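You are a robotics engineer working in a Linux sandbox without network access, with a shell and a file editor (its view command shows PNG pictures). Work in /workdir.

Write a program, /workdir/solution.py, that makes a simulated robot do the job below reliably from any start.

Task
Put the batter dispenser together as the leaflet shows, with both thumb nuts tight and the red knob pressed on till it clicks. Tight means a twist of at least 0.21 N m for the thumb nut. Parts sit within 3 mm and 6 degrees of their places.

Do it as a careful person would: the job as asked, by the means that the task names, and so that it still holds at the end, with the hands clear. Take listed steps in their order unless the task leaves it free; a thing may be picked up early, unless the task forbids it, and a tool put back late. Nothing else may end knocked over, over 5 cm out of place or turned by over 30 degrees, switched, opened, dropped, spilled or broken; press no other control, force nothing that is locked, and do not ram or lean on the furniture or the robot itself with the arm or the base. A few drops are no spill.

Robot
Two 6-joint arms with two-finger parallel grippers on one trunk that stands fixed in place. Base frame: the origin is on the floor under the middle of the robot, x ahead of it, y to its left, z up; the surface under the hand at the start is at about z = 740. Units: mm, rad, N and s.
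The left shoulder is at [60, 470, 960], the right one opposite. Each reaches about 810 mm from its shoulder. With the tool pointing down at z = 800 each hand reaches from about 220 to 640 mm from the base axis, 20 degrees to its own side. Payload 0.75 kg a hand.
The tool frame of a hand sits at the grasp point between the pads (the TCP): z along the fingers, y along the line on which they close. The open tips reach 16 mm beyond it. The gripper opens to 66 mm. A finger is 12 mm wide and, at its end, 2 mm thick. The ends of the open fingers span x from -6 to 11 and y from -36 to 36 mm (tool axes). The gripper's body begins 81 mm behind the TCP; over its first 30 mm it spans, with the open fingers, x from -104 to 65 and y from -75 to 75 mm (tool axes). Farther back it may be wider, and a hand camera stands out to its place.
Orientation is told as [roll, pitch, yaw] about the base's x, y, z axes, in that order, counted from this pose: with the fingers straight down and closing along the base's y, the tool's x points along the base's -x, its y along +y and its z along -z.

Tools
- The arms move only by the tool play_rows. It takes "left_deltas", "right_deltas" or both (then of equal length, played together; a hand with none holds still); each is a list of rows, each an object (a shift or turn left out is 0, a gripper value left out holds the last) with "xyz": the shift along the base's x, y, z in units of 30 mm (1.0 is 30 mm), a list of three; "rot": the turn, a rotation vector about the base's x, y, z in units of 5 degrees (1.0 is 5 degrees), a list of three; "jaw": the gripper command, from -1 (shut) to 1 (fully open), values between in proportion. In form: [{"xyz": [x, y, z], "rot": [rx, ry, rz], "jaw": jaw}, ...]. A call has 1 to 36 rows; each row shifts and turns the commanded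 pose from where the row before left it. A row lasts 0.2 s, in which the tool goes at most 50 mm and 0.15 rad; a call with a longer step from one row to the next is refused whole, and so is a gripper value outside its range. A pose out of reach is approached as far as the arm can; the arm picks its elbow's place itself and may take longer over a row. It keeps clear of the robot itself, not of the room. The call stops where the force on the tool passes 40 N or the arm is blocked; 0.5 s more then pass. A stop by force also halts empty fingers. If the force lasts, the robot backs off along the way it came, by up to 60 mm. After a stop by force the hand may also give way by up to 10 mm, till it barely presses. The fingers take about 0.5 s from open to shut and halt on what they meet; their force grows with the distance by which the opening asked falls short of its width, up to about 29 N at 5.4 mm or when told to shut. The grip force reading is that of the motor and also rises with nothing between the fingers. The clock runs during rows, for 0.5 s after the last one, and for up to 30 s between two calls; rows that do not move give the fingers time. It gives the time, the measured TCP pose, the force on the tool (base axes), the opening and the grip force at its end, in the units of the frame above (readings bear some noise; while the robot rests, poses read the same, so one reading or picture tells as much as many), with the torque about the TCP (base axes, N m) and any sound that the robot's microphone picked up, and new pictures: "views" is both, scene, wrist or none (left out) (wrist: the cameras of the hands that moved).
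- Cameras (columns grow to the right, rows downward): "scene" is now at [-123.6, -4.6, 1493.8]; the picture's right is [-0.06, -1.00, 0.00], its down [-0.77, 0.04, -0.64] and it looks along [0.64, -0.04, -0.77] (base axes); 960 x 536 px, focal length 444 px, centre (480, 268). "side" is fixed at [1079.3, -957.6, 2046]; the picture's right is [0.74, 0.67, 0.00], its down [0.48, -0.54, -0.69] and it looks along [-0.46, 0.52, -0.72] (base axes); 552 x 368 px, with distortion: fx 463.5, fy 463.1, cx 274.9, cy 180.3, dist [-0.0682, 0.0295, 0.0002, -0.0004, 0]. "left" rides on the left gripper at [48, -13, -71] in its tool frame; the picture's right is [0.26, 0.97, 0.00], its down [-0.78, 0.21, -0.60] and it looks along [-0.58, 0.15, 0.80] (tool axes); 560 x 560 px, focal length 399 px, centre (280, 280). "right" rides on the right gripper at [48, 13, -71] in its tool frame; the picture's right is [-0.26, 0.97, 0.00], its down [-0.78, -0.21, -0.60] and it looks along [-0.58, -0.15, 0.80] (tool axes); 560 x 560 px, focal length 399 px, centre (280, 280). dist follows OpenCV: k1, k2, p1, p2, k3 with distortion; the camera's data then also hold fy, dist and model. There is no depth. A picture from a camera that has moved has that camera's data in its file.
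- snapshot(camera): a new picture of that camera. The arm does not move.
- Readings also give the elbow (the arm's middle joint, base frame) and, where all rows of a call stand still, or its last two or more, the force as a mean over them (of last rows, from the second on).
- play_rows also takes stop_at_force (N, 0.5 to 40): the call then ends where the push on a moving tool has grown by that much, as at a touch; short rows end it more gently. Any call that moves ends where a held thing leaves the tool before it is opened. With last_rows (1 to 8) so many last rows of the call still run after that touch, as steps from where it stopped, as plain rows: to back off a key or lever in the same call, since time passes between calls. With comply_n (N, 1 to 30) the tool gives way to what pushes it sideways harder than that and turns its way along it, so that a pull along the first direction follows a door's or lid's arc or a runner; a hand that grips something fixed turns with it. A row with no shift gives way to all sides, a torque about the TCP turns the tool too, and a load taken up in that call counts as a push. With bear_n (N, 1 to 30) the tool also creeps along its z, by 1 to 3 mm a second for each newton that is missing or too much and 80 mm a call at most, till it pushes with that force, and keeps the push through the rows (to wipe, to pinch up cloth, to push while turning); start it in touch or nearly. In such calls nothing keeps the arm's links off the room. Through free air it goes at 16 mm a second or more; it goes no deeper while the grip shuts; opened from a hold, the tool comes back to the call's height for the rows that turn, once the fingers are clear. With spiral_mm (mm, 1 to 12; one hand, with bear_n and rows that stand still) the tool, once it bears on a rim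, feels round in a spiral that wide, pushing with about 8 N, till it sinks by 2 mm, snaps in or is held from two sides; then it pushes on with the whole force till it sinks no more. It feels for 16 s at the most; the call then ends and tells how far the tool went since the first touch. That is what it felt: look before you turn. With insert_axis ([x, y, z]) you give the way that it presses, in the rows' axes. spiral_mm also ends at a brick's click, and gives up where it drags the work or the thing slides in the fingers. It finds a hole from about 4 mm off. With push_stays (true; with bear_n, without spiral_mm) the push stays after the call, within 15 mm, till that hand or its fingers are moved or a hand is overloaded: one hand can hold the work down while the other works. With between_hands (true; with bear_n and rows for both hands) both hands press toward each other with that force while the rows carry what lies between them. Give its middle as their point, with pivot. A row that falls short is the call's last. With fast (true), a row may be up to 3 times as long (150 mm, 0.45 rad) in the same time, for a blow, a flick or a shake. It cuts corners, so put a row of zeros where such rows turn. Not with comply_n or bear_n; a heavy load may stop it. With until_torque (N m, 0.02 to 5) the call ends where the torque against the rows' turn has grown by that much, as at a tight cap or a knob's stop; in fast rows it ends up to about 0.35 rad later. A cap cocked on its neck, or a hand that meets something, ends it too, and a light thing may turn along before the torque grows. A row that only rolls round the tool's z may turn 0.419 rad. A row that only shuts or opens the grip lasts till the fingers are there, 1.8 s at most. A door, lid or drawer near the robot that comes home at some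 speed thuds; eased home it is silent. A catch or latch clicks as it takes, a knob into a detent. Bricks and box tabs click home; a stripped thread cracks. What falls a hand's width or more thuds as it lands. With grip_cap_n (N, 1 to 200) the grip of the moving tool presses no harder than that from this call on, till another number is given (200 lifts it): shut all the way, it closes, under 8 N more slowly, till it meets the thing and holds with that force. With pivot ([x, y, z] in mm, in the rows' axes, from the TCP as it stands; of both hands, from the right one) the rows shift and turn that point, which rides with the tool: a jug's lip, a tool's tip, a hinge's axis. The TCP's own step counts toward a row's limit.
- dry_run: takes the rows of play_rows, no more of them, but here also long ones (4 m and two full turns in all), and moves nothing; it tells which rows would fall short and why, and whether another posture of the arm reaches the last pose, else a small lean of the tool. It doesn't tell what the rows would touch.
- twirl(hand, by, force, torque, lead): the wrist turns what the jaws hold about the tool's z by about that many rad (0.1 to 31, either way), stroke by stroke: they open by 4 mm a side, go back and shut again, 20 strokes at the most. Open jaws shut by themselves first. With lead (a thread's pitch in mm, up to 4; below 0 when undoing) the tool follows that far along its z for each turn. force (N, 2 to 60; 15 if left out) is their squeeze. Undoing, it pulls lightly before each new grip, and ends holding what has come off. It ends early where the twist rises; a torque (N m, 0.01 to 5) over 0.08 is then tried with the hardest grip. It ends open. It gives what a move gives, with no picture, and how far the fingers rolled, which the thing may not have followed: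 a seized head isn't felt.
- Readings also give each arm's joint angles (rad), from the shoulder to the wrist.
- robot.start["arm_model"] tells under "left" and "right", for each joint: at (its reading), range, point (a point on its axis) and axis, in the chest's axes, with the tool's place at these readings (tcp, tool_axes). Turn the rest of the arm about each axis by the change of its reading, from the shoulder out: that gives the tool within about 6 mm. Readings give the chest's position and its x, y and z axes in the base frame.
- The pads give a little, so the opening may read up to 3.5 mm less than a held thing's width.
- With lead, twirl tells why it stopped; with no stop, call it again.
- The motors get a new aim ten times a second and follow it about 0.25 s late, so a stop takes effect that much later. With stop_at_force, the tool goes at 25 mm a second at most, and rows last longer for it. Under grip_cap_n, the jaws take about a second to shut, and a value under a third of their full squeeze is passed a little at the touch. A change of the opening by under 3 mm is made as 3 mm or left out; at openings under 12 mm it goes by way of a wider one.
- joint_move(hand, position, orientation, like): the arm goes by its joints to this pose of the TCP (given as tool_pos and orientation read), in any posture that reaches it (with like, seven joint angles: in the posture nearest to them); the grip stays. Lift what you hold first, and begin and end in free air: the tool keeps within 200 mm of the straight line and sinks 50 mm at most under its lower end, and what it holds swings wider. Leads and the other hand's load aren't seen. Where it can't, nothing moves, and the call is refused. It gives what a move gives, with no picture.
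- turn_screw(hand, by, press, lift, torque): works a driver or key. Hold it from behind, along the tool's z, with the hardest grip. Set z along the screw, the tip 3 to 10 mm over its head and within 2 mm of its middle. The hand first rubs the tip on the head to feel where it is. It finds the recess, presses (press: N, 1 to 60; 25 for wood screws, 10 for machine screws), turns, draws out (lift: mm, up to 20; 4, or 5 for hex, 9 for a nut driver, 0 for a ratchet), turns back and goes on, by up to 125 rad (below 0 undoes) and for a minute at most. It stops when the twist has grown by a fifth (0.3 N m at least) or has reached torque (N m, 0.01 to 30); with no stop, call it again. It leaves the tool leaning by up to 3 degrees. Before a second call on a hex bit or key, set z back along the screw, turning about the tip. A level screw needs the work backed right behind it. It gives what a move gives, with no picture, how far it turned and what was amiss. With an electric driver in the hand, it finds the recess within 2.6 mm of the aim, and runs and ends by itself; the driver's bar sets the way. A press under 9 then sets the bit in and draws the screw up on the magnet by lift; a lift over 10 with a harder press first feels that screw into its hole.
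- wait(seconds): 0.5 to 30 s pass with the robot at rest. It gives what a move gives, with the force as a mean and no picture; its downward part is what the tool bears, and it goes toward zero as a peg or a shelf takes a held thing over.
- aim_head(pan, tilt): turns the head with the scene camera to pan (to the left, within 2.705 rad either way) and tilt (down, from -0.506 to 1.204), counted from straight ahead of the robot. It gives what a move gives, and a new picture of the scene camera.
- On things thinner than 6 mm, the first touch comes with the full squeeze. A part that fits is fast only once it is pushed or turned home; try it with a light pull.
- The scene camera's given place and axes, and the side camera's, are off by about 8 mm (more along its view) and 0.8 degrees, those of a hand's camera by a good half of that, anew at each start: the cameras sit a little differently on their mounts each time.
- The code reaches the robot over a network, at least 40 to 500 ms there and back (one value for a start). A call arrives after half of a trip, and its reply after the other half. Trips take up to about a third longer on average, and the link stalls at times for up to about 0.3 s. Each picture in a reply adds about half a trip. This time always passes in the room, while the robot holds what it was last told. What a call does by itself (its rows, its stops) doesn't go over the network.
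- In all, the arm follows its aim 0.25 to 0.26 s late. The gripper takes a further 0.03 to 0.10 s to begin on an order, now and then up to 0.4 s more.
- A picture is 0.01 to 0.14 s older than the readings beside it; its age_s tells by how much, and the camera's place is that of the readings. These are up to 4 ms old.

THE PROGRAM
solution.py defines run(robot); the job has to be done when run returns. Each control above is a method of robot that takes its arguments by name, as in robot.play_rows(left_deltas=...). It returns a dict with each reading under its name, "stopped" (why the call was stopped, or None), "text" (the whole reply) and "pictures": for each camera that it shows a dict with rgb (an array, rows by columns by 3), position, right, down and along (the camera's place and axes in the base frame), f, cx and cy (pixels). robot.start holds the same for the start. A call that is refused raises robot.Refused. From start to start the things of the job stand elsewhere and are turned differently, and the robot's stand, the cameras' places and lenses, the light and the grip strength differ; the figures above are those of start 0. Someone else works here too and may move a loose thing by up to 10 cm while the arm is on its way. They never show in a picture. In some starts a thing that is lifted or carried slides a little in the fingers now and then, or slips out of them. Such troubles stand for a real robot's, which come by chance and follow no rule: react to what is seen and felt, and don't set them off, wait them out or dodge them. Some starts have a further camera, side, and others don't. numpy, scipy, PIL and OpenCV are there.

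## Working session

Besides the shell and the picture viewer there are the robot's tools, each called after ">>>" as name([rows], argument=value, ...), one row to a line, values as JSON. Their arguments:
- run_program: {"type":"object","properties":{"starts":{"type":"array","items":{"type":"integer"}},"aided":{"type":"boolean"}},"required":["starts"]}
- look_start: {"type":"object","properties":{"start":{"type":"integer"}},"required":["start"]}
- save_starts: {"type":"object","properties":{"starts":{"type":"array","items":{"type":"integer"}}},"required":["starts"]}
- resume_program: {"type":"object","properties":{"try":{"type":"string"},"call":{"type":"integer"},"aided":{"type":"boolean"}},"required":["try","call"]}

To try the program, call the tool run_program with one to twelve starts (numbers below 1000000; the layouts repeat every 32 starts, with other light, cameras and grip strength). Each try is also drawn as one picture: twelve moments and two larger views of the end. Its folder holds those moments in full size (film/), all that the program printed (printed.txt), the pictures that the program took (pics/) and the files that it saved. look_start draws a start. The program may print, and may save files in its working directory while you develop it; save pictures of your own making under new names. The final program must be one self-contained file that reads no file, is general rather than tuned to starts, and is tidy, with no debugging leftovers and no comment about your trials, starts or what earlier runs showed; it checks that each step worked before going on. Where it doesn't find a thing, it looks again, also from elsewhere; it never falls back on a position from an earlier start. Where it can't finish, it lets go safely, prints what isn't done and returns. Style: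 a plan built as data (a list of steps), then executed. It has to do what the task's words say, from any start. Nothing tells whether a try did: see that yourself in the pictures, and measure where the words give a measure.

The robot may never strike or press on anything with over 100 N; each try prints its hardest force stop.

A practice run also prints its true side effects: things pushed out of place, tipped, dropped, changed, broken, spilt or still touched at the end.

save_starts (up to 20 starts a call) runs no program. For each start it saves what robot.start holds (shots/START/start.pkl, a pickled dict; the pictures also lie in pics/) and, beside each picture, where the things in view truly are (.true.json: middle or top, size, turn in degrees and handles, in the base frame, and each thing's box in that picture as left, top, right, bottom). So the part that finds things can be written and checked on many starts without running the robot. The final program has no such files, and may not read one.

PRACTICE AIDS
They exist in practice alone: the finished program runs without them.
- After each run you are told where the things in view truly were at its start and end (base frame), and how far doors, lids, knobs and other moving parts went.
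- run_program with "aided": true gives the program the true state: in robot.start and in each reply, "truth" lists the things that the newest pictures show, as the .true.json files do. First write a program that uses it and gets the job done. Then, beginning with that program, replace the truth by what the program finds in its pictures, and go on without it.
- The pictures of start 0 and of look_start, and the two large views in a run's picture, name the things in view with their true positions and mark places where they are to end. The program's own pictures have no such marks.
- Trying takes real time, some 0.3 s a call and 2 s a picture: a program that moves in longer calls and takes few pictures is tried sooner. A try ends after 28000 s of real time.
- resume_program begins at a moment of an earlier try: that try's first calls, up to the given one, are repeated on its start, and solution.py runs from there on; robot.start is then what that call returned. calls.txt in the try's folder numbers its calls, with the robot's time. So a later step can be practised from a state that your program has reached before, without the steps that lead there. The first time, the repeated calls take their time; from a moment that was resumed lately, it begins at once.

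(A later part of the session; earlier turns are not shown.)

```bash
cd /workdir; cat src/10_base.py src/20_shape.py src/25_parts.py
```

```text
"""Puts the batter dispenser together with two soft, uncalibrated arms.

The program first calibrates both arms from their hand cameras' pictures. It
then finds every part by fitting a model of its edges to those pictures, and
works through PLAN. Lengths are mm; a pose is a 4 x 4 matrix.
"""
from contextlib import suppress
from copy import copy
from functools import cached_property
from itertools import dropwhile, product, zip_longest
from typing import NamedTuple

import cv2
import numpy as np
from scipy import ndimage
from scipy.spatial import cKDTree
from scipy.spatial.transform import Rotation

HANDS = ("left", "right")
TABLE = 740.0
DOWN = np.diag([-1.0, 1.0, -1.0])
UP = np.array([0.0, 0.0, 1.0])
norm = np.linalg.norm


class Trouble(Exception):
    """A step did not go as it should."""


# ---------------------------------------------------------------- geometry

def frame(p=(0, 0, 0), R=None):
    """Pose(s) from position(s) and rotation(s)."""
    p = np.asarray(p, float)
    R = np.eye(3) if R is None else R
    T = np.zeros(np.broadcast_shapes(p.shape[:-1], R.shape[:-2]) + (4, 4))
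    T[..., :3, :3], T[..., :3, 3], T[..., 3, 3] = R, p, 1
    return T


def inverse(T):
    R = np.swapaxes(T[..., :3, :3], -1, -2)
    return frame(-(R @ T[..., :3, 3:])[..., 0], R)


def carry(T, points):
    """The points, given in the frame(s) T, in T's parent frame."""
    points = np.asarray(points, float)
    if points.ndim == 1:
        return T[..., :3, :3] @ points + T[..., :3, 3]
    return points @ np.swapaxes(T[..., :3, :3], -1, -2) + T[..., None, :3, 3]


def about(axis, angle):
    """Rotation(s) by angle (rad) about the axis 0, 1 or 2."""
    c, s = np.cos(angle), np.sin(angle)
    R = np.zeros(np.shape(angle) + (3, 3))
    i, j = (axis + 1) % 3, (axis + 2) % 3
    R[..., axis, axis] = 1
    R[..., i, i], R[..., i, j], R[..., j, i], R[..., j, j] = c, -s, s, c
    return R


def spin(degrees):
    return about(2, np.radians(degrees))


def turn(degrees):
    """Rotation from a rotation vector in degrees."""
    return cv2.Rodrigues(np.radians(np.asarray(degrees, float)))[0]


def turn_of(R):
    return np.degrees(Rotation.from_matrix(R).as_rotvec())


def unit(v):
    return v / (norm(v, axis=-1, keepdims=True) + 1e-12)


def nudge(T, x):
    """T shifted by x[:3] and turned by x[3:] about its own origin, in the parent's axes."""
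    return frame(T[:3, 3] + x[:3], turn(x[3:]) @ T[:3, :3])


def gap(A, B):
    """The nudge that takes B to A."""
    return np.r_[A[:3, 3] - B[:3, 3], turn_of(A[:3, :3] @ B[:3, :3].T)]


def raised(T, dz):
    return frame([0, 0, dz]) @ T


def pointing(heading, lean=0.0):
    """Tool axes with the fingers down, their tips leaning by `lean` toward `heading`."""
    return spin(heading) @ about(1, -np.radians(lean)) @ DOWN


def tilt_of(T):
    return np.degrees(np.arccos(np.clip(T[2, 2], -1, 1)))


def yaw_of(T):
    return np.degrees(np.arctan2(T[1, 0], T[0, 0]))


def grid(*axes):
    """Every combination of the given values, one to a row."""
    return np.stack(np.meshgrid(*axes, indexing="ij"), -1).reshape(-1, len(axes)).astype(float)


def read_pose(reply, hand):
    R = Rotation.from_euler("xyz", reply[hand + "_orientation"]).as_matrix()
    return frame(reply[hand + "_tool_pos"], R @ DOWN)


class Links:
    """An arm's kinematics as the motors read them, with the elbow up."""

    LOW = np.array([-2.0, -1.2, 0.5, -1.7, 0.3, -2.8])
    HIGH = np.array([2.0, 1.17, 2.7, 1.7, 2.1, 2.8])

    def __init__(self, start, hand):
        model = start["arm_model"][hand]
        shoulder, elbow, wrist = np.array(model["point"])[[1, 3, 5]]
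        self.shoulder = shoulder + start["chest position"]
        self.upper, self.fore = norm(elbow - shoulder), norm(wrist - elbow)
        self.hand = norm(model["tcp"] - wrist)
        out = unit((wrist - shoulder)[:2]) @ (elbow - shoulder)[:2]
        self.bend = np.arctan2(out, (elbow - shoulder)[2]) - model["at"][1]

    def chain(self, q):
        """Tool pose, elbow, wrist and the forearm's axes."""
        plane = about(2, q[..., 0])
        elbow = self.shoulder + self.upper * (plane @ about(1, q[..., 1] + self.bend))[..., 2]
        fore = plane @ about(1, q[..., 1] + q[..., 2])
        wrist = elbow + self.fore * fore[..., 2]
        R = fore @ about(2, q[..., 3]) @ about(1, q[..., 4]) @ about(2, q[..., 5])
        return frame(wrist + self.hand * R[..., 2], R), elbow, wrist, fore

    def pose(self, q):
        return self.chain(np.asarray(q, float))[0]

    def joints(self, T):
        """Joint angles for the pose(s); NaN where out of reach."""
        w = T[..., :3, 3] - self.hand * T[..., :3, 2] - self.shoulder
        out, high = np.hypot(w[..., 0], w[..., 1]), w[..., 2]
        a, b = self.upper, self.fore
        with np.errstate(invalid="ignore"):
            fold = np.arccos((out ** 2 + high ** 2 - a * a - b * b) / (2 * a * b))
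        q1 = np.arctan2(w[..., 1], w[..., 0])
        q2 = np.arctan2(out, high) - np.arctan2(b * np.sin(fold), a + b * np.cos(fold)) - self.bend
        q3 = fold + self.bend
        M = np.swapaxes(about(2, q1) @ about(1, q2 + q3), -1, -2) @ T[..., :3, :3]
        return np.stack([q1, q2, q3, np.arctan2(M[..., 1, 2], M[..., 0, 2]),
                         np.arccos(np.clip(M[..., 2, 2], -1, 1)),
                         np.arctan2(M[..., 2, 1], -M[..., 2, 0])], -1)

    def room(self, q):
        """How far (rad) the joints are inside their limits; negative where they are not."""
        return np.nan_to_num(np.minimum(q - self.LOW, self.HIGH - q).min(-1), nan=-1)

# ---------------------------------------------------------------- shapes

class Shape:
    """A rigid thing made of boxes and turned profiles, with its foot at z = 0."""

    def __init__(self, colour=None):
        self.colour = colour
        self.lines, self.circles, self.cones, self.boxes = [], [], [], []
        self.skin = np.zeros((0, 3))

    def loop(self, x, y, z, half_x, half_y):
        """Draws a level rectangle."""
        corners = [(x + a * half_x, y + b * half_y, z) for a, b in [(-1, -1), (1, -1), (1, 1), (-1, 1)]]
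        self.lines += list(zip(corners, corners[1:] + corners[:1]))
        return self

    def circle(self, x, y, z, radius):
        """Draws a level circle."""
        self.circles.append((x, y, z, radius, 0, 1, 0, -1))
        return self

    def box(self, x, y, z0, z1, half_x, half_y, foot=True):
        self.loop(x, y, z1, half_x, half_y)
        if foot:
            self.loop(x, y, z0, half_x, half_y)
            self.lines += [(corner, corner[:2] + (z1,)) for corner, _ in self.lines[-4:]]
        low, high = np.array([x - half_x, y - half_y, z0]), np.array([x + half_x, y + half_y, z1])
        self.boxes.append((low, high))
        points = grid(*[np.linspace(a, b, int((b - a) / 4) + 2) for a, b in zip(low, high)])
        self.skin = np.vstack([self.skin, points[((points == low) | (points == high)).any(1)]])
        return self

    def lathe(self, profile, x=0, y=0, hidden=()):
        """Adds a turned profile of (radius, height) points; the `hidden` ones show no crease."""
        profile = np.array(profile, float)
        normals = unit(np.diff(profile, axis=0))[:, ::-1] * [1, -1]
        for i, (radius, z) in enumerate(profile):
            before, after = normals[max(i - 1, 0)], normals[min(i, len(normals) - 1)]
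            if radius == 0 or i in hidden:
                continue
            if 0 < i < len(normals) and before @ after > 0.85:
                self.circles.append((x, y, z, radius, *before, *after))
            else:
                self.circle(x, y, z, radius)
        for a, b in zip(profile, profile[1:]):
            self.cones.append((x, y, *a, *b))
            for radius, z in np.linspace(a, b, int(norm(b - a) / 4) + 2):
                angle = np.linspace(0, 2 * np.pi, int(radius * 1.5) + 4, endpoint=False)
                ring = np.c_[x + radius * np.cos(angle), y + radius * np.sin(angle), z + 0 * angle]
                self.skin = np.vstack([self.skin, ring])
        return self

    def plus(self, other, offset):
        """A new shape: this one and the other, shifted by `offset`."""
        both, (dx, dy, dz) = Shape(self.colour), offset
        both.lines = self.lines + [np.add(line, offset) for line in other.lines]
        both.boxes = self.boxes + [np.add(box, offset) for box in other.boxes]
        both.circles = self.circles + [(x + dx, y + dy, z + dz, *rest) for x, y, z, *rest in other.circles]
        both.cones = self.cones + [np.add(cone, (dx, dy, 0, dz, 0, dz)) for cone in other.cones]
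        both.skin = np.vstack([self.skin, other.skin + offset])
        return both

    @cached_property
    def middle(self):
        return (self.skin.min(0) + self.skin.max(0)) / 2

    @cached_property
    def radius(self):
        return norm(self.skin - self.middle, axis=1).max()

    @cached_property
    def radius_flat(self):
        return abs(self.skin[:, 1]).max()

    @cached_property
    def corners(self):
        """A thinned-out skin."""
        return self.skin[np.unique(np.round(self.skin / 9), axis=0, return_index=True)[1]]

    @cached_property
    def length(self):
        """About how long its edges are in all."""
        return (sum(norm(np.subtract(a, b)) for a, b in self.lines) + sum(6.3 * c[3] for c in self.circles)
                + sum(2 * abs(c[5] - c[3]) for c in self.cones))

    def outline(self, eye, step):
        """Points on the edges that can be seen from `eye`, and the edges' directions there."""
        lines = list(self.lines)
        for x, y, r0, z0, r1, z1 in self.cones:
            if z0 != z1:
                reach = (r0 + (r1 - r0) * (eye[2] - z0) / (z1 - z0)) / (np.hypot(eye[0] - x, eye[1] - y) + 1e-6)
                for side in (-1, 1) if abs(reach) < 1 else ():
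                    angle = np.arctan2(eye[1] - y, eye[0] - x) + side * np.arccos(reach)
                    c, s = np.cos(angle), np.sin(angle)
                    lines.append([(x + r0 * c, y + r0 * s, z0), (x + r1 * c, y + r1 * s, z1)])
        points, ways = [], []
        for a, b in np.array(lines, float).reshape(-1, 2, 3):
            n = max(1, round(norm(b - a) / step))
            points.append(a + (np.arange(n)[:, None] + 0.5) / n * (b - a))
            ways.append(np.tile(unit(b - a), (n, 1)))
        for x, y, z, radius, r0, z0, r1, z1 in self.circles:
            angle = np.linspace(0, 2 * np.pi, max(8, round(2 * np.pi * radius / step)), endpoint=False)
            out = np.c_[np.cos(angle), np.sin(angle), 0 * angle]
            ring = (x, y, z) + radius * out
            across, above = ((eye - ring) * out).sum(1), eye[2] - z
            rim = (across * r0 + above * z0) * (across * r1 + above * z1) < 0
            points.append(ring[rim])
            ways.append(np.cross(UP, out[rim]))
        points, ways = np.vstack(points), np.vstack(ways)
        seen = ~self.hides(points, eye) & (norm(np.cross(ways, unit(eye - points)), axis=1) > 0.2)
        return points[seen], ways[seen]

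    def hides(self, points, eye):
        """Which of the points this shape hides from `eye`."""
        far = norm(eye - points, axis=1)
        way = (eye - points) / far[:, None]
        hit = np.zeros(len(points), bool)
        with np.errstate(all="ignore"):
            for low, high in self.boxes:
                a, b = (low + 0.1 - points) / way, (high - 0.1 - points) / way
                enter, leave = np.minimum(a, b).max(1), np.maximum(a, b).min(1)
                hit |= (leave > enter) & (leave > 0) & (enter < far)
            for x, y, r0, z0, r1, z1 in self.cones:
                flat = points[:, :2] - (x, y)
                if z0 == z1:
                    t = (z0 - points[:, 2]) / way[:, 2]
                    radius = norm(flat + t[:, None] * way[:, :2], axis=1)
                    hit |= (t > 0.5) & (t < far) & ((radius - r0) * (radius - r1) < 0)
                    continue
                slope = (r1 - r0) / (z1 - z0)
                radius = r0 + slope * (points[:, 2] - z0)
                a = (way[:, :2] ** 2).sum(1) - (slope * way[:, 2]) ** 2
                b = (flat * way[:, :2]).sum(1) - radius * slope * way[:, 2]
                root = np.sqrt(b * b - a * ((flat ** 2).sum(1) - radius ** 2))
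                for t in ((root - b) / a, (-root - b) / a):
                    z = points[:, 2] + t * way[:, 2]
                    hit |= (t > 0.5) & (t < far) & ((z - z0) * (z - z1) < 0)
        return hit

# ---------------------------------------------------------------- the kit

SPAN = 78.0


def base_shape():
    shape = Shape("teal").box(0, 0, 0, 14, 94.4, 54.2, foot=False).lathe([(31, 14), (31, 18.2), (27.6, 18.2), (27.6, 14)], hidden=(0, 3))
    for x in (-SPAN, SPAN):
        shape.box(x, 0, 14, 37.8, 11, 11).loop(x, 0, 37.8, 6.25, 6.25)
    return shape


def funnel_shape():
    shape = Shape().lathe([(11.5, 0), (11.5, 10), (55.3, 67.8), (55.3, 105), (53, 105), (53, 68), (13.1, 13.7), (7.9, 13.7)])
    for x in (-SPAN, SPAN):
        shape.box(x * 73.5 / SPAN, 0, 97, 105, 19.5, 12.75).circle(x, 0, 105, 3.85)
    return shape


def bar_shape():
    shape = Shape("teal").box(0, 0, 0, 8, 93, 13)
    for x, radius in [(-SPAN, 3.6), (0, 4.85), (SPAN, 3.6)]:
        shape.circle(x, 0, 8, radius)
    return shape


def workplace_shape():
    shape = Shape().box(424.7, -232.2, 740, 748, 149.3, 82.1, foot=False).box(424.7, 182, 740, 748, 149.3, 82, foot=False)
    for y in (-195, -270):
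        shape.box(530, y, 748, 767.3, 11.3, 11.3)
    return shape.lathe([(15.8, 748), (15.8, 759.3)], 435, -270)


def ground(spots):
    """The height of the table, or of a board on it, at these places."""
    x, y = spots[..., 0], spots[..., 1]
    return TABLE + 8.0 * ((abs(x - 424.7) < 149.3) & ((abs(y + 232.2) < 82.1) | (abs(y - 182) < 82)))


def leaflet_points(front, right):
    """The leaflets' slanting plane, whose foot is at x = `front`, from y = `right` on to the left."""
    height, y = grid(np.arange(0, 272, 7), np.arange(right, 900, 8)).T
    prop = grid(np.arange(0, 160, 7), [right], np.arange(0, 272, 7))
    return np.vstack([np.c_[0.58 * height, y, height], prop[prop[:, 0] > 0.58 * prop[:, 2]]]) + [front, 0, TABLE]


def unseen_points():
    """What the arms keep clear of until they have seen where things stand."""
    return np.vstack([grid(np.arange(200, 760, 12), np.arange(-500, 700, 12), [TABLE + 175]), leaflet_points(530, -600)])


def fixture_points(leaflet_edge):
    """The workplace, the leaflets behind it and the neighbouring kit, as points to keep clear of."""
    more = Shape().lathe([(27.3, 748), (27.3, 760.5), (12, 760.5)], 505, 185).lathe([(4, 748), (4, 760)], 435, -195)
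    more.box(310, -65, 740, 750, 26, 5).box(310, 15, 740, 750, 26, 5).box(310, -25, 740, 746, 5, 40)
    more.box(425, 430, 740, 748, 150, 85).box(342, 420, 748, 770, 36, 64).lathe([(55, 748), (55, 823), (0, 823)], 510, 405)
    beyond = grid(np.arange(260, 600, 12), np.arange(540, 900, 12), [790])
    return np.vstack([WORKPLACE.skin, more.skin, beyond, leaflet_points(587, leaflet_edge)])


PLUG = [(0, 0), (4.8, 1.2), (8.6, 4.4), (10.5, 9), (10.7, 15), (9, 19.5), (4, 26.3)]
BASE, FUNNEL, BAR, WORKPLACE = base_shape(), funnel_shape(), bar_shape(), workplace_shape()
LEAFLET, LEAFLET_POSE = Shape().box(153, 0, -3, 0, 153, 210, foot=False), frame([591.5, 0, TABLE], turn([0, -59.9, 0]))
CUP = Shape().lathe([(0, 0.4), (26, 0.4), (26, 25.7), (23.1, 25.7), (23.1, 4.5), (0, 4.5)])
POST = Shape().box(0, 0, 0, 137, 5.95, 5.95).lathe([(2.9, 137), (2.9, 161.8), (2, 163), (0, 163)], hidden=(1,))
ROD = Shape().lathe(PLUG + [(4, 68.5), (13.7, 68.5), (13.7, 72.3), (4, 72.3), (4, 132.5), (2.5, 134), (0, 134)], hidden=(7,))
SPRING = Shape().lathe([(6.9, 0.5), (6.9, 29.5), (5.3, 29.5)])
RING = Shape("red").lathe([(8.3, 0.3), (13.3, 0.3), (13.3, 17.7), (8.3, 17.7), (8.3, 0.3)], hidden=(4,))
NUT = Shape("dark").lathe([(3.3, 0), (7, 0), (7, 5.8), (13.7, 5.8), (13.7, 17), (3.3, 17), (3.3, 0)], hidden=(6,))
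KNOB = Shape("red").lathe([(4, 0.3), (14.8, 0.3), (14.8, 16.6), (14.2, 18.2), (12.4, 19.9), (8.7, 21.9), (4, 22.8), (0, 23)])
```

```bash
cd /workdir; cat src/30_view.py src/32_fit.py src/35_calib.py
```

```text
# ---------------------------------------------------------------- pictures

FINGER = np.array([(-1, 0.3, 16), (8.5, 0.3, 16), (-1, 2, 16), (8.5, 2, 16),
                   (-15, 3, -55), (31, 3, -55), (-12, 25, -55), (27, 25, -55)])


def finger_mask(project, opening, size):
    """The pixels that the hand leaves free; `project` takes points in the tool's frame."""
    hand = np.zeros(size, np.uint8)
    for side in (-1, 1):
        corners = (FINGER + [0, opening / 2, 0]) * [1, side, 1]
        cv2.fillConvexPoly(hand, cv2.convexHull(project(corners).astype(np.int32)), 1)
    hand[int(420 + 2 * opening):] = 1
    return cv2.dilate(hand, np.ones((13, 13), np.uint8)) == 0


def pick_pixels(image, pixels, *planes):
    """The image's values at the nearest pixels that it has."""
    x, y = (np.clip(pixels[..., i] + 0.5, 0, image.shape[-1 - i] - 1).astype(int) for i in (0, 1))
    return image[(*planes, y, x)]


class View:
    """A hand camera's picture, with the joint angles of both arms when it was taken."""

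    def __init__(self, reply, arm):
        picture = reply["pictures"][arm.name]
        self.arm, self.rgb, self.f = arm, picture["rgb"], picture["f"]
        self.centre = np.array([picture["cx"], picture["cy"]]) - 0.5
        axes = np.c_[picture["right"], picture["down"], picture["along"]]
        self.joints = {a: a.links.joints(read_pose(reply, a.name)) for a in (arm, arm.other)}
        self.openings = {a: reply[a.name + "_gripper_width"] for a in (arm, arm.other)}
        self.mount = inverse(read_pose(reply, arm.name)) @ frame(picture["position"], Rotation.from_matrix(axes).as_matrix())
        self.spots = self.distances = None
        self.locate()

    def locate(self):
        """Works out the camera's pose and what the arms hide, by their present calibration."""
        other = self.arm.other
        self.tools = {arm: arm.place(q) for arm, q in self.joints.items()}
        self.other_arm = arm_balls(other, self.joints[other], self.openings[other])
        self.move(np.zeros(6))
        self.free = finger_mask(lambda points: self.project(carry(self.tools[self.arm], points)),
                                self.openings[self.arm], self.rgb.shape[:2])

    def move(self, shift):
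        self.shift, self.camera = shift, nudge(self.arm.camera(self.joints[self.arm], self.mount), shift)
        self.eye = self.camera[:3, 3]

    def anchor(self, arm):
        """The frame in which a thing's pose is told: the room's, or that of the tool that holds it."""
        return np.eye(4) if arm is None else self.tools[arm]

    @cached_property
    def soft(self):
        return cv2.GaussianBlur(self.rgb.astype(np.float32), (0, 0), 0.7)

    def slope(self, points, normals):
        """How far each point's image moves along its normal for each mm that the point moves."""
        Q = (points - self.eye) @ self.camera[:3, :3]
        return self.f / Q[:, 2:] * np.c_[normals, -(normals * Q[:, :2]).sum(1) / Q[:, 2]] @ self.camera[:3, :3].T

    def project(self, points):
        Q = (points - self.eye) @ self.camera[:3, :3]
        return self.f * Q[..., :2] / np.maximum(Q[..., 2:], 1e-3) + self.centre

    def rays(self, pixels):
        flat = (np.asarray(pixels, float) - self.centre) / self.f
        return unit(np.concatenate([flat, np.ones_like(flat[..., :1])], -1)) @ self.camera[:3, :3].T

    def shows(self, pixels, margin=3):
        size = np.array(self.free.shape[::-1])
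        return ((pixels > margin) & (pixels < size - 1 - margin)).all(-1) & pick_pixels(self.free, pixels)

    def sees(self, points, others, margin=3):
        """Which of the points are in the picture, with neither the shapes `others` nor an arm before them."""
        seen = self.shows(self.project(points), margin) & (norm(points - self.eye, axis=1) > 20)
        seen[seen] = ~hidden(points[seen], self.eye, others, self.other_arm)
        return seen

    @cached_property
    def colours(self):
        """For each colour, how far (pixels) it is to the nearest patch of it."""
        red, green, blue = np.moveaxis(self.soft + 8, 2, 0)
        dim = red < 0.6 * np.percentile(red[self.free], 75)
        patches = {"red": red > 1.55 * np.maximum(green, blue), "teal": np.minimum(green, blue) > 1.1 * red,
                   "dark": dim & (red < 1.5 * blue) & (green < 1.25 * red)}
        patches = {name: ndimage.binary_erosion(patch & self.free) for name, patch in patches.items()}
        return {name: np.minimum(cv2.distanceTransform((~patch).astype(np.uint8), cv2.DIST_L2, 3), 255).astype(np.uint8)
                for name, patch in patches.items()}

    def features(self):
        """Pixels and descriptions of the picture's distinct spots."""
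        if self.spots is None:
            mask = ndimage.binary_erosion(self.free, iterations=8).astype(np.uint8)
            sift = cv2.SIFT_create(900, contrastThreshold=0.012)
            keys, marks = sift.detectAndCompute(cv2.cvtColor(self.rgb, cv2.COLOR_RGB2GRAY), mask)
            marks = np.sqrt(marks / marks.sum(1, keepdims=True)) if keys else None
            self.spots = np.array([key.pt for key in keys]).reshape(-1, 2) - 0.25, marks
        return self.spots

    def edge_distance(self, pixels, normals):
        """How far (pixels) it is to the nearest edge that runs the same way."""
        if self.distances is None:
            tone = np.log(cv2.GaussianBlur(self.soft, (0, 0), 0.9) + 25)
            dx, dy = (cv2.Sobel(tone, cv2.CV_32F, *order) / 8 for order in [(1, 0), (0, 1)])
            channel = (dx * dx + dy * dy).argmax(2)[..., None]
            dx, dy = (np.take_along_axis(d, channel, 2)[..., 0] for d in (dx, dy))
            least = max(0.009, 2.5 * np.median(np.hypot(dx, dy)[self.free]))
            edges = cv2.Canny((1e4 * dx).astype(np.int16), (1e4 * dy).astype(np.int16),
                              1e4 * least, 1.6e4 * least, L2gradient=True) > 0
            way = np.arctan2(dy, dx) * 8 / np.pi
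            self.distances = np.zeros((8,) + edges.shape, np.uint8)
            for k in range(8):
                like = edges & self.free & (abs((way - k + 4) % 8 - 4) < 1)
                far = cv2.distanceTransform((~like).astype(np.uint8), cv2.DIST_L2, 3)
                self.distances[k] = np.minimum(4 * far, 255)
        k = np.round(np.arctan2(normals[..., 1], normals[..., 0]) * 8 / np.pi).astype(int) % 8
        return pick_pixels(self.distances, pixels, k) / np.float32(4)

    def edges_across(self, pixels, normals, reach):
        """Offsets and strengths (0 to 1) of the edges met within `reach` along each normal."""
        steps = np.arange(-reach - 1.5, reach + 1.51, 0.5)
        line = pixels[:, None] + steps[:, None] * normals[:, None]
        along = (normals[:, ::-1] * [-1, 1])[:, None]
        tones = sum(cv2.remap(self.soft, (line + a * along).astype(np.float32), None, cv2.INTER_CUBIC,
                              borderMode=cv2.BORDER_REPLICATE) for a in (-1.5, 0, 1.5)) / 3
        slope = np.sqrt(((tones[:, 2:] - tones[:, :-2]) ** 2).mean(2))
        left, middle, right = slope[:, :-2], slope[:, 1:-1], slope[:, 2:]
        contrast = middle / (tones[:, 2:-2].mean(2) + 25)
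        peak = (middle > left) & (middle >= right) & (contrast > 0.012)
        offset = steps[2:-2] + 0.25 * (left - right) / np.minimum(left - 2 * middle + right, -1e-9)
        return np.where(peak, offset, 0), np.where(peak, contrast / (contrast + 0.05), 0)


# ---------------------------------------------------------------- fitting shapes to pictures

VIEW_SPREAD = np.array([1.2, 1.2, 1.2, 0.25, 0.25, 0.25])


class Guess:
    """A shape's pose, in the room or in the hand of `arm`, to be bettered from pictures.

    It is held toward its first value by `spread`: mm along, and degrees about,
    the room's or the hand's axes, turning about the shape's point `pivot`.
    """

    def __init__(self, shape, pose, spread, pivot=None, arm=None):
        self.shape, self.pose, self.first, self.arm = shape, pose, pose, arm
        self.spread = self.doubt = np.array(spread, float)
        self.pivot = frame(shape.middle if pivot is None else pivot)
        self.score = self.seen = 0

    def nudged(self, pose, x):
        """The pose after the nudge(s) x."""
        centred = pose @ self.pivot
        turned = Rotation.from_rotvec(np.radians(x[..., 3:])).as_matrix() @ centred[:3, :3]
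        return frame(centred[:3, 3] + x[..., :3], turned) @ inverse(self.pivot)

    @property
    def moved(self):
        return gap(self.pose @ self.pivot, self.first @ self.pivot)

    @property
    def merit(self):
        """The outline that the pictures bear out, less that which they belie."""
        return (self.score - 0.35) * self.seen


class Sight:
    """The part of a guess's outline that one view would show, in about `count` points at most.

    `others` are the (shape, pose) of things in the room that may stand in the way.
    """

    def __init__(self, view, guess, count, others=()):
        self.view, self.anchor = view, view.anchor(guess.arm)
        world = self.anchor @ guess.pose
        points, ways = guess.shape.outline(carry(inverse(world), view.eye), guess.shape.length / count)
        seen = view.sees(carry(world, points), others)
        self.points, self.ways = points[seen], ways[seen]

    def pixels(self, poses):
        """Where the outline falls in the picture, and its normals there."""
        world = self.anchor @ poses
        at = self.view.project(carry(world, self.points))
        along = unit(self.view.project(carry(world, self.points + 0.1 * self.ways)) - at)
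        return at, along[..., ::-1] * [-1, 1]

    def matches(self, poses, slack):
        """For each pose, how many outline points have a like edge within `slack` pixels."""
        return np.exp(-0.5 * (self.view.edge_distance(*self.pixels(poses)) / slack) ** 2).sum(-1)


def passes(points, eyes, centres, radii):
    """Which of the lines from the points to their eyes pass through any of the balls."""
    way, to = (eyes - points)[:, None], centres - points[:, None]
    share = np.clip((to * way).sum(2) / (way * way).sum(2), 0, 1)
    return (norm(to - share[..., None] * way, axis=2) < radii).any(1)


def hidden(points, eye, shapes, balls):
    """Which points are hidden from the eye(s) by the placed shapes or by the balls."""
    eyes = np.broadcast_to(eye, points.shape)
    hit = passes(points, eyes, *balls)
    for shape, pose in shapes:
        near = passes(points, eyes, carry(pose, shape.middle), shape.radius) & ~hit
        if near.any():
            hit[near] = shape.hides(carry(inverse(pose), points[near]), carry(inverse(pose), eyes[near]))
    return hit


def others_than(guess, guesses, view, others):
    return list(others) + [(g.shape, view.anchor(g.arm) @ g.pose) for g in guesses if g is not guess]


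def polish(guesses, views, others=(), focus=None, reaches=(6, 4, 3, 2, 2)):
    """Draws the guesses' outlines onto the nearby edges, to a fraction of a pixel.

    With `focus`, the edges near these points count most, and every view but the
    first may shift a little, so that the guesses come out right against each other.
    """
    loose = [] if focus is None else views[1:]
    spread = np.concatenate([guess.spread for guess in guesses] + [VIEW_SPREAD] * len(loose))
    for reach in reaches:
        rows, offsets, strengths, weights = [], [], [], []
        for (i, guess), view in product(enumerate(guesses), views):
            sight = Sight(view, guess, 400 if focus is None else 1000, others_than(guess, guesses, view, others))
            if len(sight.points) == 0:
                continue
            at, normals = sight.pixels(guess.pose)
            world = sight.anchor @ guess.pose
            there, axes = carry(world, sight.points), sight.anchor[:3, :3]
            slope, J = view.slope(there, normals), np.zeros((len(at), len(spread)))
            lever = np.radians(there - (world @ guess.pivot)[:3, 3])
            J[:, 6 * i:6 * i + 6] = np.c_[slope @ axes, np.cross(lever, slope) @ axes]
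            if view in loose:
                k = 6 * (len(guesses) + loose.index(view))
                J[:, k:k + 6] = -np.c_[slope, np.cross(np.radians(there - view.eye), slope)]
            offset, strength = view.edges_across(at, normals, reach)
            apart = 0 * at[:, 0] if focus is None else norm(there[:, None] - focus, axis=2).min(1)
            rows.append(J)
            offsets.append(offset)
            strengths.append(strength)
            weights.append(0.15 / (1 + (apart / 50) ** 2))
        if not rows:
            return
        J, offset, strength, x = np.vstack(rows), np.vstack(offsets), np.vstack(strengths), 0 * spread
        strayed = np.concatenate([guess.moved for guess in guesses] + [view.shift for view in loose])
        for scale in np.geomspace(0.5 * reach, max(0.2 * reach, 0.6), 6):
            share = strength * np.exp(-0.5 * ((offset - (J @ x)[:, None]) / scale) ** 2)
            total = share.sum(1) + 1e-9
            weight = np.concatenate(weights) * total / (total + 0.25) * np.minimum(1, 1.5 * share.max(1))
            weight /= max(scale, 1) ** 2
            H = J.T @ (weight[:, None] * J) + np.diag(spread ** -2)
            x = np.linalg.solve(H, J.T @ (weight * (share * offset).sum(1) / total) - strayed / spread ** 2)
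        x, doubts = x.reshape(-1, 6), np.sqrt(np.diag(np.linalg.inv(H))).reshape(-1, 6)
        for guess, step, doubt in zip(guesses, x, doubts):
            guess.pose, guess.doubt = guess.nudged(guess.pose, step), doubt
        for view, step in zip(loose, x[len(guesses):]):
            view.move(view.shift + step)


def judge(guess, views, others=()):
    """Scores a guess by the share of its visible outline that the pictures bear out."""
    sights = [Sight(view, guess, 400, others) for view in views]
    guess.seen = sum(len(sight.points) for sight in sights)
    guess.score = sum(sight.matches(guess.pose, 1.5) for sight in sights) / (guess.seen + 10)
    return guess.score


def fit(guess, views, others=()):
    """Finds the pose that fits the pictures best: by a narrowing random search, then polished."""
    rng, best, plain = np.random.default_rng(0), np.zeros((1, 6)), copy(guess)
    for width, slack in [(1, 6), (0.5, 4), (0.3, 3), (0.15, 2), (0.08, 1.5)]:
        sights = [Sight(view, guess, 90, others) for view in views]
        x = np.vstack([best, best[rng.integers(len(best), size=700)] + width * guess.spread * rng.normal(size=(700, 6))])
        poses = guess.nudged(guess.first, x)
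        score = sum(s.matches(poses, slack) for s in sights) / (sum(len(s.points) for s in sights) + 1)
        order = np.argsort(0.004 * ((x / guess.spread) ** 2).sum(1) - score)
        best, guess.pose = x[order[:10]], poses[order[0]]
    for start in (guess, plain):
        polish([start], views, others)
        judge(start, views, others)
    if plain.merit >= guess.merit:
        vars(guess).update(vars(plain))
    return guess


def scan(shape, rests, spots, views, others, slack):
    """How well the shape fits, to within `slack` mm, in each of its `rests` (rows) at each of the spots (columns)."""
    hits, seen = np.zeros((2, len(rests), len(spots)))
    middles = spots + np.mean(carry(rests, shape.middle), 0)
    tiles = np.unique(spots[:, :2] // 110, axis=0, return_inverse=True)[1].ravel()
    clear = np.array([view.sees(middles, others) for view in views])
    sizes = np.array([view.f / norm(middles - view.eye, axis=1) for view in views]) * clear
    clear &= sizes >= np.sort(sizes, 0)[-6:][0]
    if shape.colour:
        tinted = np.array([pick_pixels(view.colours[shape.colour], view.project(middles)) for view in views]) < 9 * sizes
        clear &= (tinted & clear).sum(0) > 0.6 * clear.sum(0)
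    for view, visible, size in zip(views, clear, sizes):
        for tile, (k, rest) in product(np.unique(tiles[visible]), enumerate(rests)):
            here = visible & (tiles == tile)
            pose = frame(spots[here].mean(0)) @ rest
            points, ways = shape.outline(carry(inverse(pose), view.eye), shape.length / 70)
            along = view.project(carry(pose, points + 0.1 * ways)) - view.project(carry(pose, points))
            at = view.project(spots[here][:, None] + carry(rest, points))
            shown, far = view.shows(at), view.edge_distance(at, along[:, ::-1] * [-1, 1]) / size[here][:, None]
            hits[k, here] += (shown * np.exp(-0.5 * (far / slack) ** 2)).sum(1)
            seen[k, here] += shown.sum(1)
    return hits / (seen + 15)


def sweep(shape, pose, shifts, views):
    """Of the shifts of a large shape from `pose`, the one that fits the pictures best, as a pose."""
    points, ways = shape.outline(carry(inverse(pose), [0, 0, 3000]), 14)
    hits, seen = np.zeros((2, len(shifts)))
    for view in views:
        at = view.project(shifts[:, None] + carry(pose, points))
        along = view.project(shifts[:, None] + carry(pose, points + 0.1 * ways)) - at
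        shown = view.shows(at)
        hits += (shown * np.exp(-0.5 * (view.edge_distance(at, along[..., ::-1] * [-1, 1]) / 4) ** 2)).sum(1)
        seen += shown.sum(1)
    return frame(shifts[(hits / (seen + 15)).argmax()]) @ pose


def best_views(views, guess, others, count):
    """The few views that show the most of a guess, and the largest."""
    sizes = [len(Sight(view, guess, 60, others).points) / norm(view.eye - guess.pose[:3, 3]) ** 1.5 for view in views]
    return [views[i] for i in np.argsort(sizes)[::-1][:count] if sizes[i] > 0]
# ---------------------------------------------------------------- calibration

def shared_spots(a, b):
    """Rays, each in its camera's axes, to up to 60 spots that two views share."""
    (u, marks_a), (v, marks_b) = a.features(), b.features()
    if min(len(u), len(v)) < 12:
        return np.zeros((0, 6))
    distance = np.sqrt(np.maximum(2 - 2 * marks_a @ marks_b.T, 0))
    best, second = np.partition(distance, 1)[:, :2].T
    match = distance.argmin(1)
    keep = (best < 0.8 * second) & (distance.argmin(0)[match] == np.arange(len(u)))
    u, v, base = u[keep], v[match[keep]], a.eye - b.eye
    keep = abs(np.cross(a.rays(u), b.rays(v)) @ base) < 0.2 * norm(base) + 15
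    u, v = u[keep], v[keep]
    if len(u) < 12 or norm(base) < 30:
        return np.zeros((0, 6))
    good = cv2.findEssentialMat((u - a.centre) / a.f, (v - b.centre) / b.f, np.eye(3), cv2.RANSAC, 0.999, 1 / a.f)[1]
    if good is None or good.sum() < max(12, 0.35 * len(u)):
        return np.zeros((0, 6))
    rays = np.c_[a.rays(u) @ a.camera[:3, :3], b.rays(v) @ b.camera[:3, :3]][good[:, 0] > 0]
    return rays[np.random.default_rng(0).permutation(len(rays))[:60]]


def calibrate(views, arms):
    """Finds the arms' errors (see Arm.error) under which the two rays to each spot meet.

    Gives how uncertain each error remains, as a share of its spread beforehand.
    """
    found = [(i, j, shared_spots(views[i], views[j])) for i in range(len(views)) for j in range(i)]
    one, two = np.repeat([pair[:2] for pair in found], [len(pair[2]) for pair in found], 0).T
    rays = np.vstack([pair[2] for pair in found])
    spread = np.tile(Arm.ERROR_SPREAD, len(arms))

    def misses(x):
        for arm, error in zip(arms, x.reshape(len(arms), -1)):
            arm.error = error.copy()
        poses = np.array([view.arm.camera(view.joints[view.arm], view.mount) for view in views])
        a = (poses[one, :3, :3] @ rays[:, :3, None])[..., 0]
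        b = (poses[two, :3, :3] @ rays[:, 3:, None])[..., 0]
        base = poses[one, :3, 3] - poses[two, :3, 3]
        across_a, across_b = np.cross(base, a), np.cross(base, b)
        return views[0].f * (across_a * b).sum(1) / np.hypot(norm(across_a, axis=1), norm(across_b, axis=1))

    x = np.concatenate([arm.error for arm in arms])
    for scale in (20, 12, 8, 5, 3, 2, 1.5, 1, 0.7, 0.7, 0.7):
        miss = misses(x)
        J = np.stack([(misses(x + 1e-3 * step) - miss) / 1e-3 for step in np.eye(len(x))], 1)
        weight = 0.1 / max(1, scale) ** 2 / (1 + (miss / scale) ** 2)
        H = J.T @ (weight[:, None] * J) + np.diag(spread ** -2)
        x = x - np.linalg.solve(H, J.T @ (weight * miss) + x / spread ** 2)
    calibrate.debug = np.median(abs(misses(x))), len(rays)
    misses(x)
    for view in views:
        view.locate()
    return np.sqrt(np.diag(np.linalg.inv(H))) / spread
```

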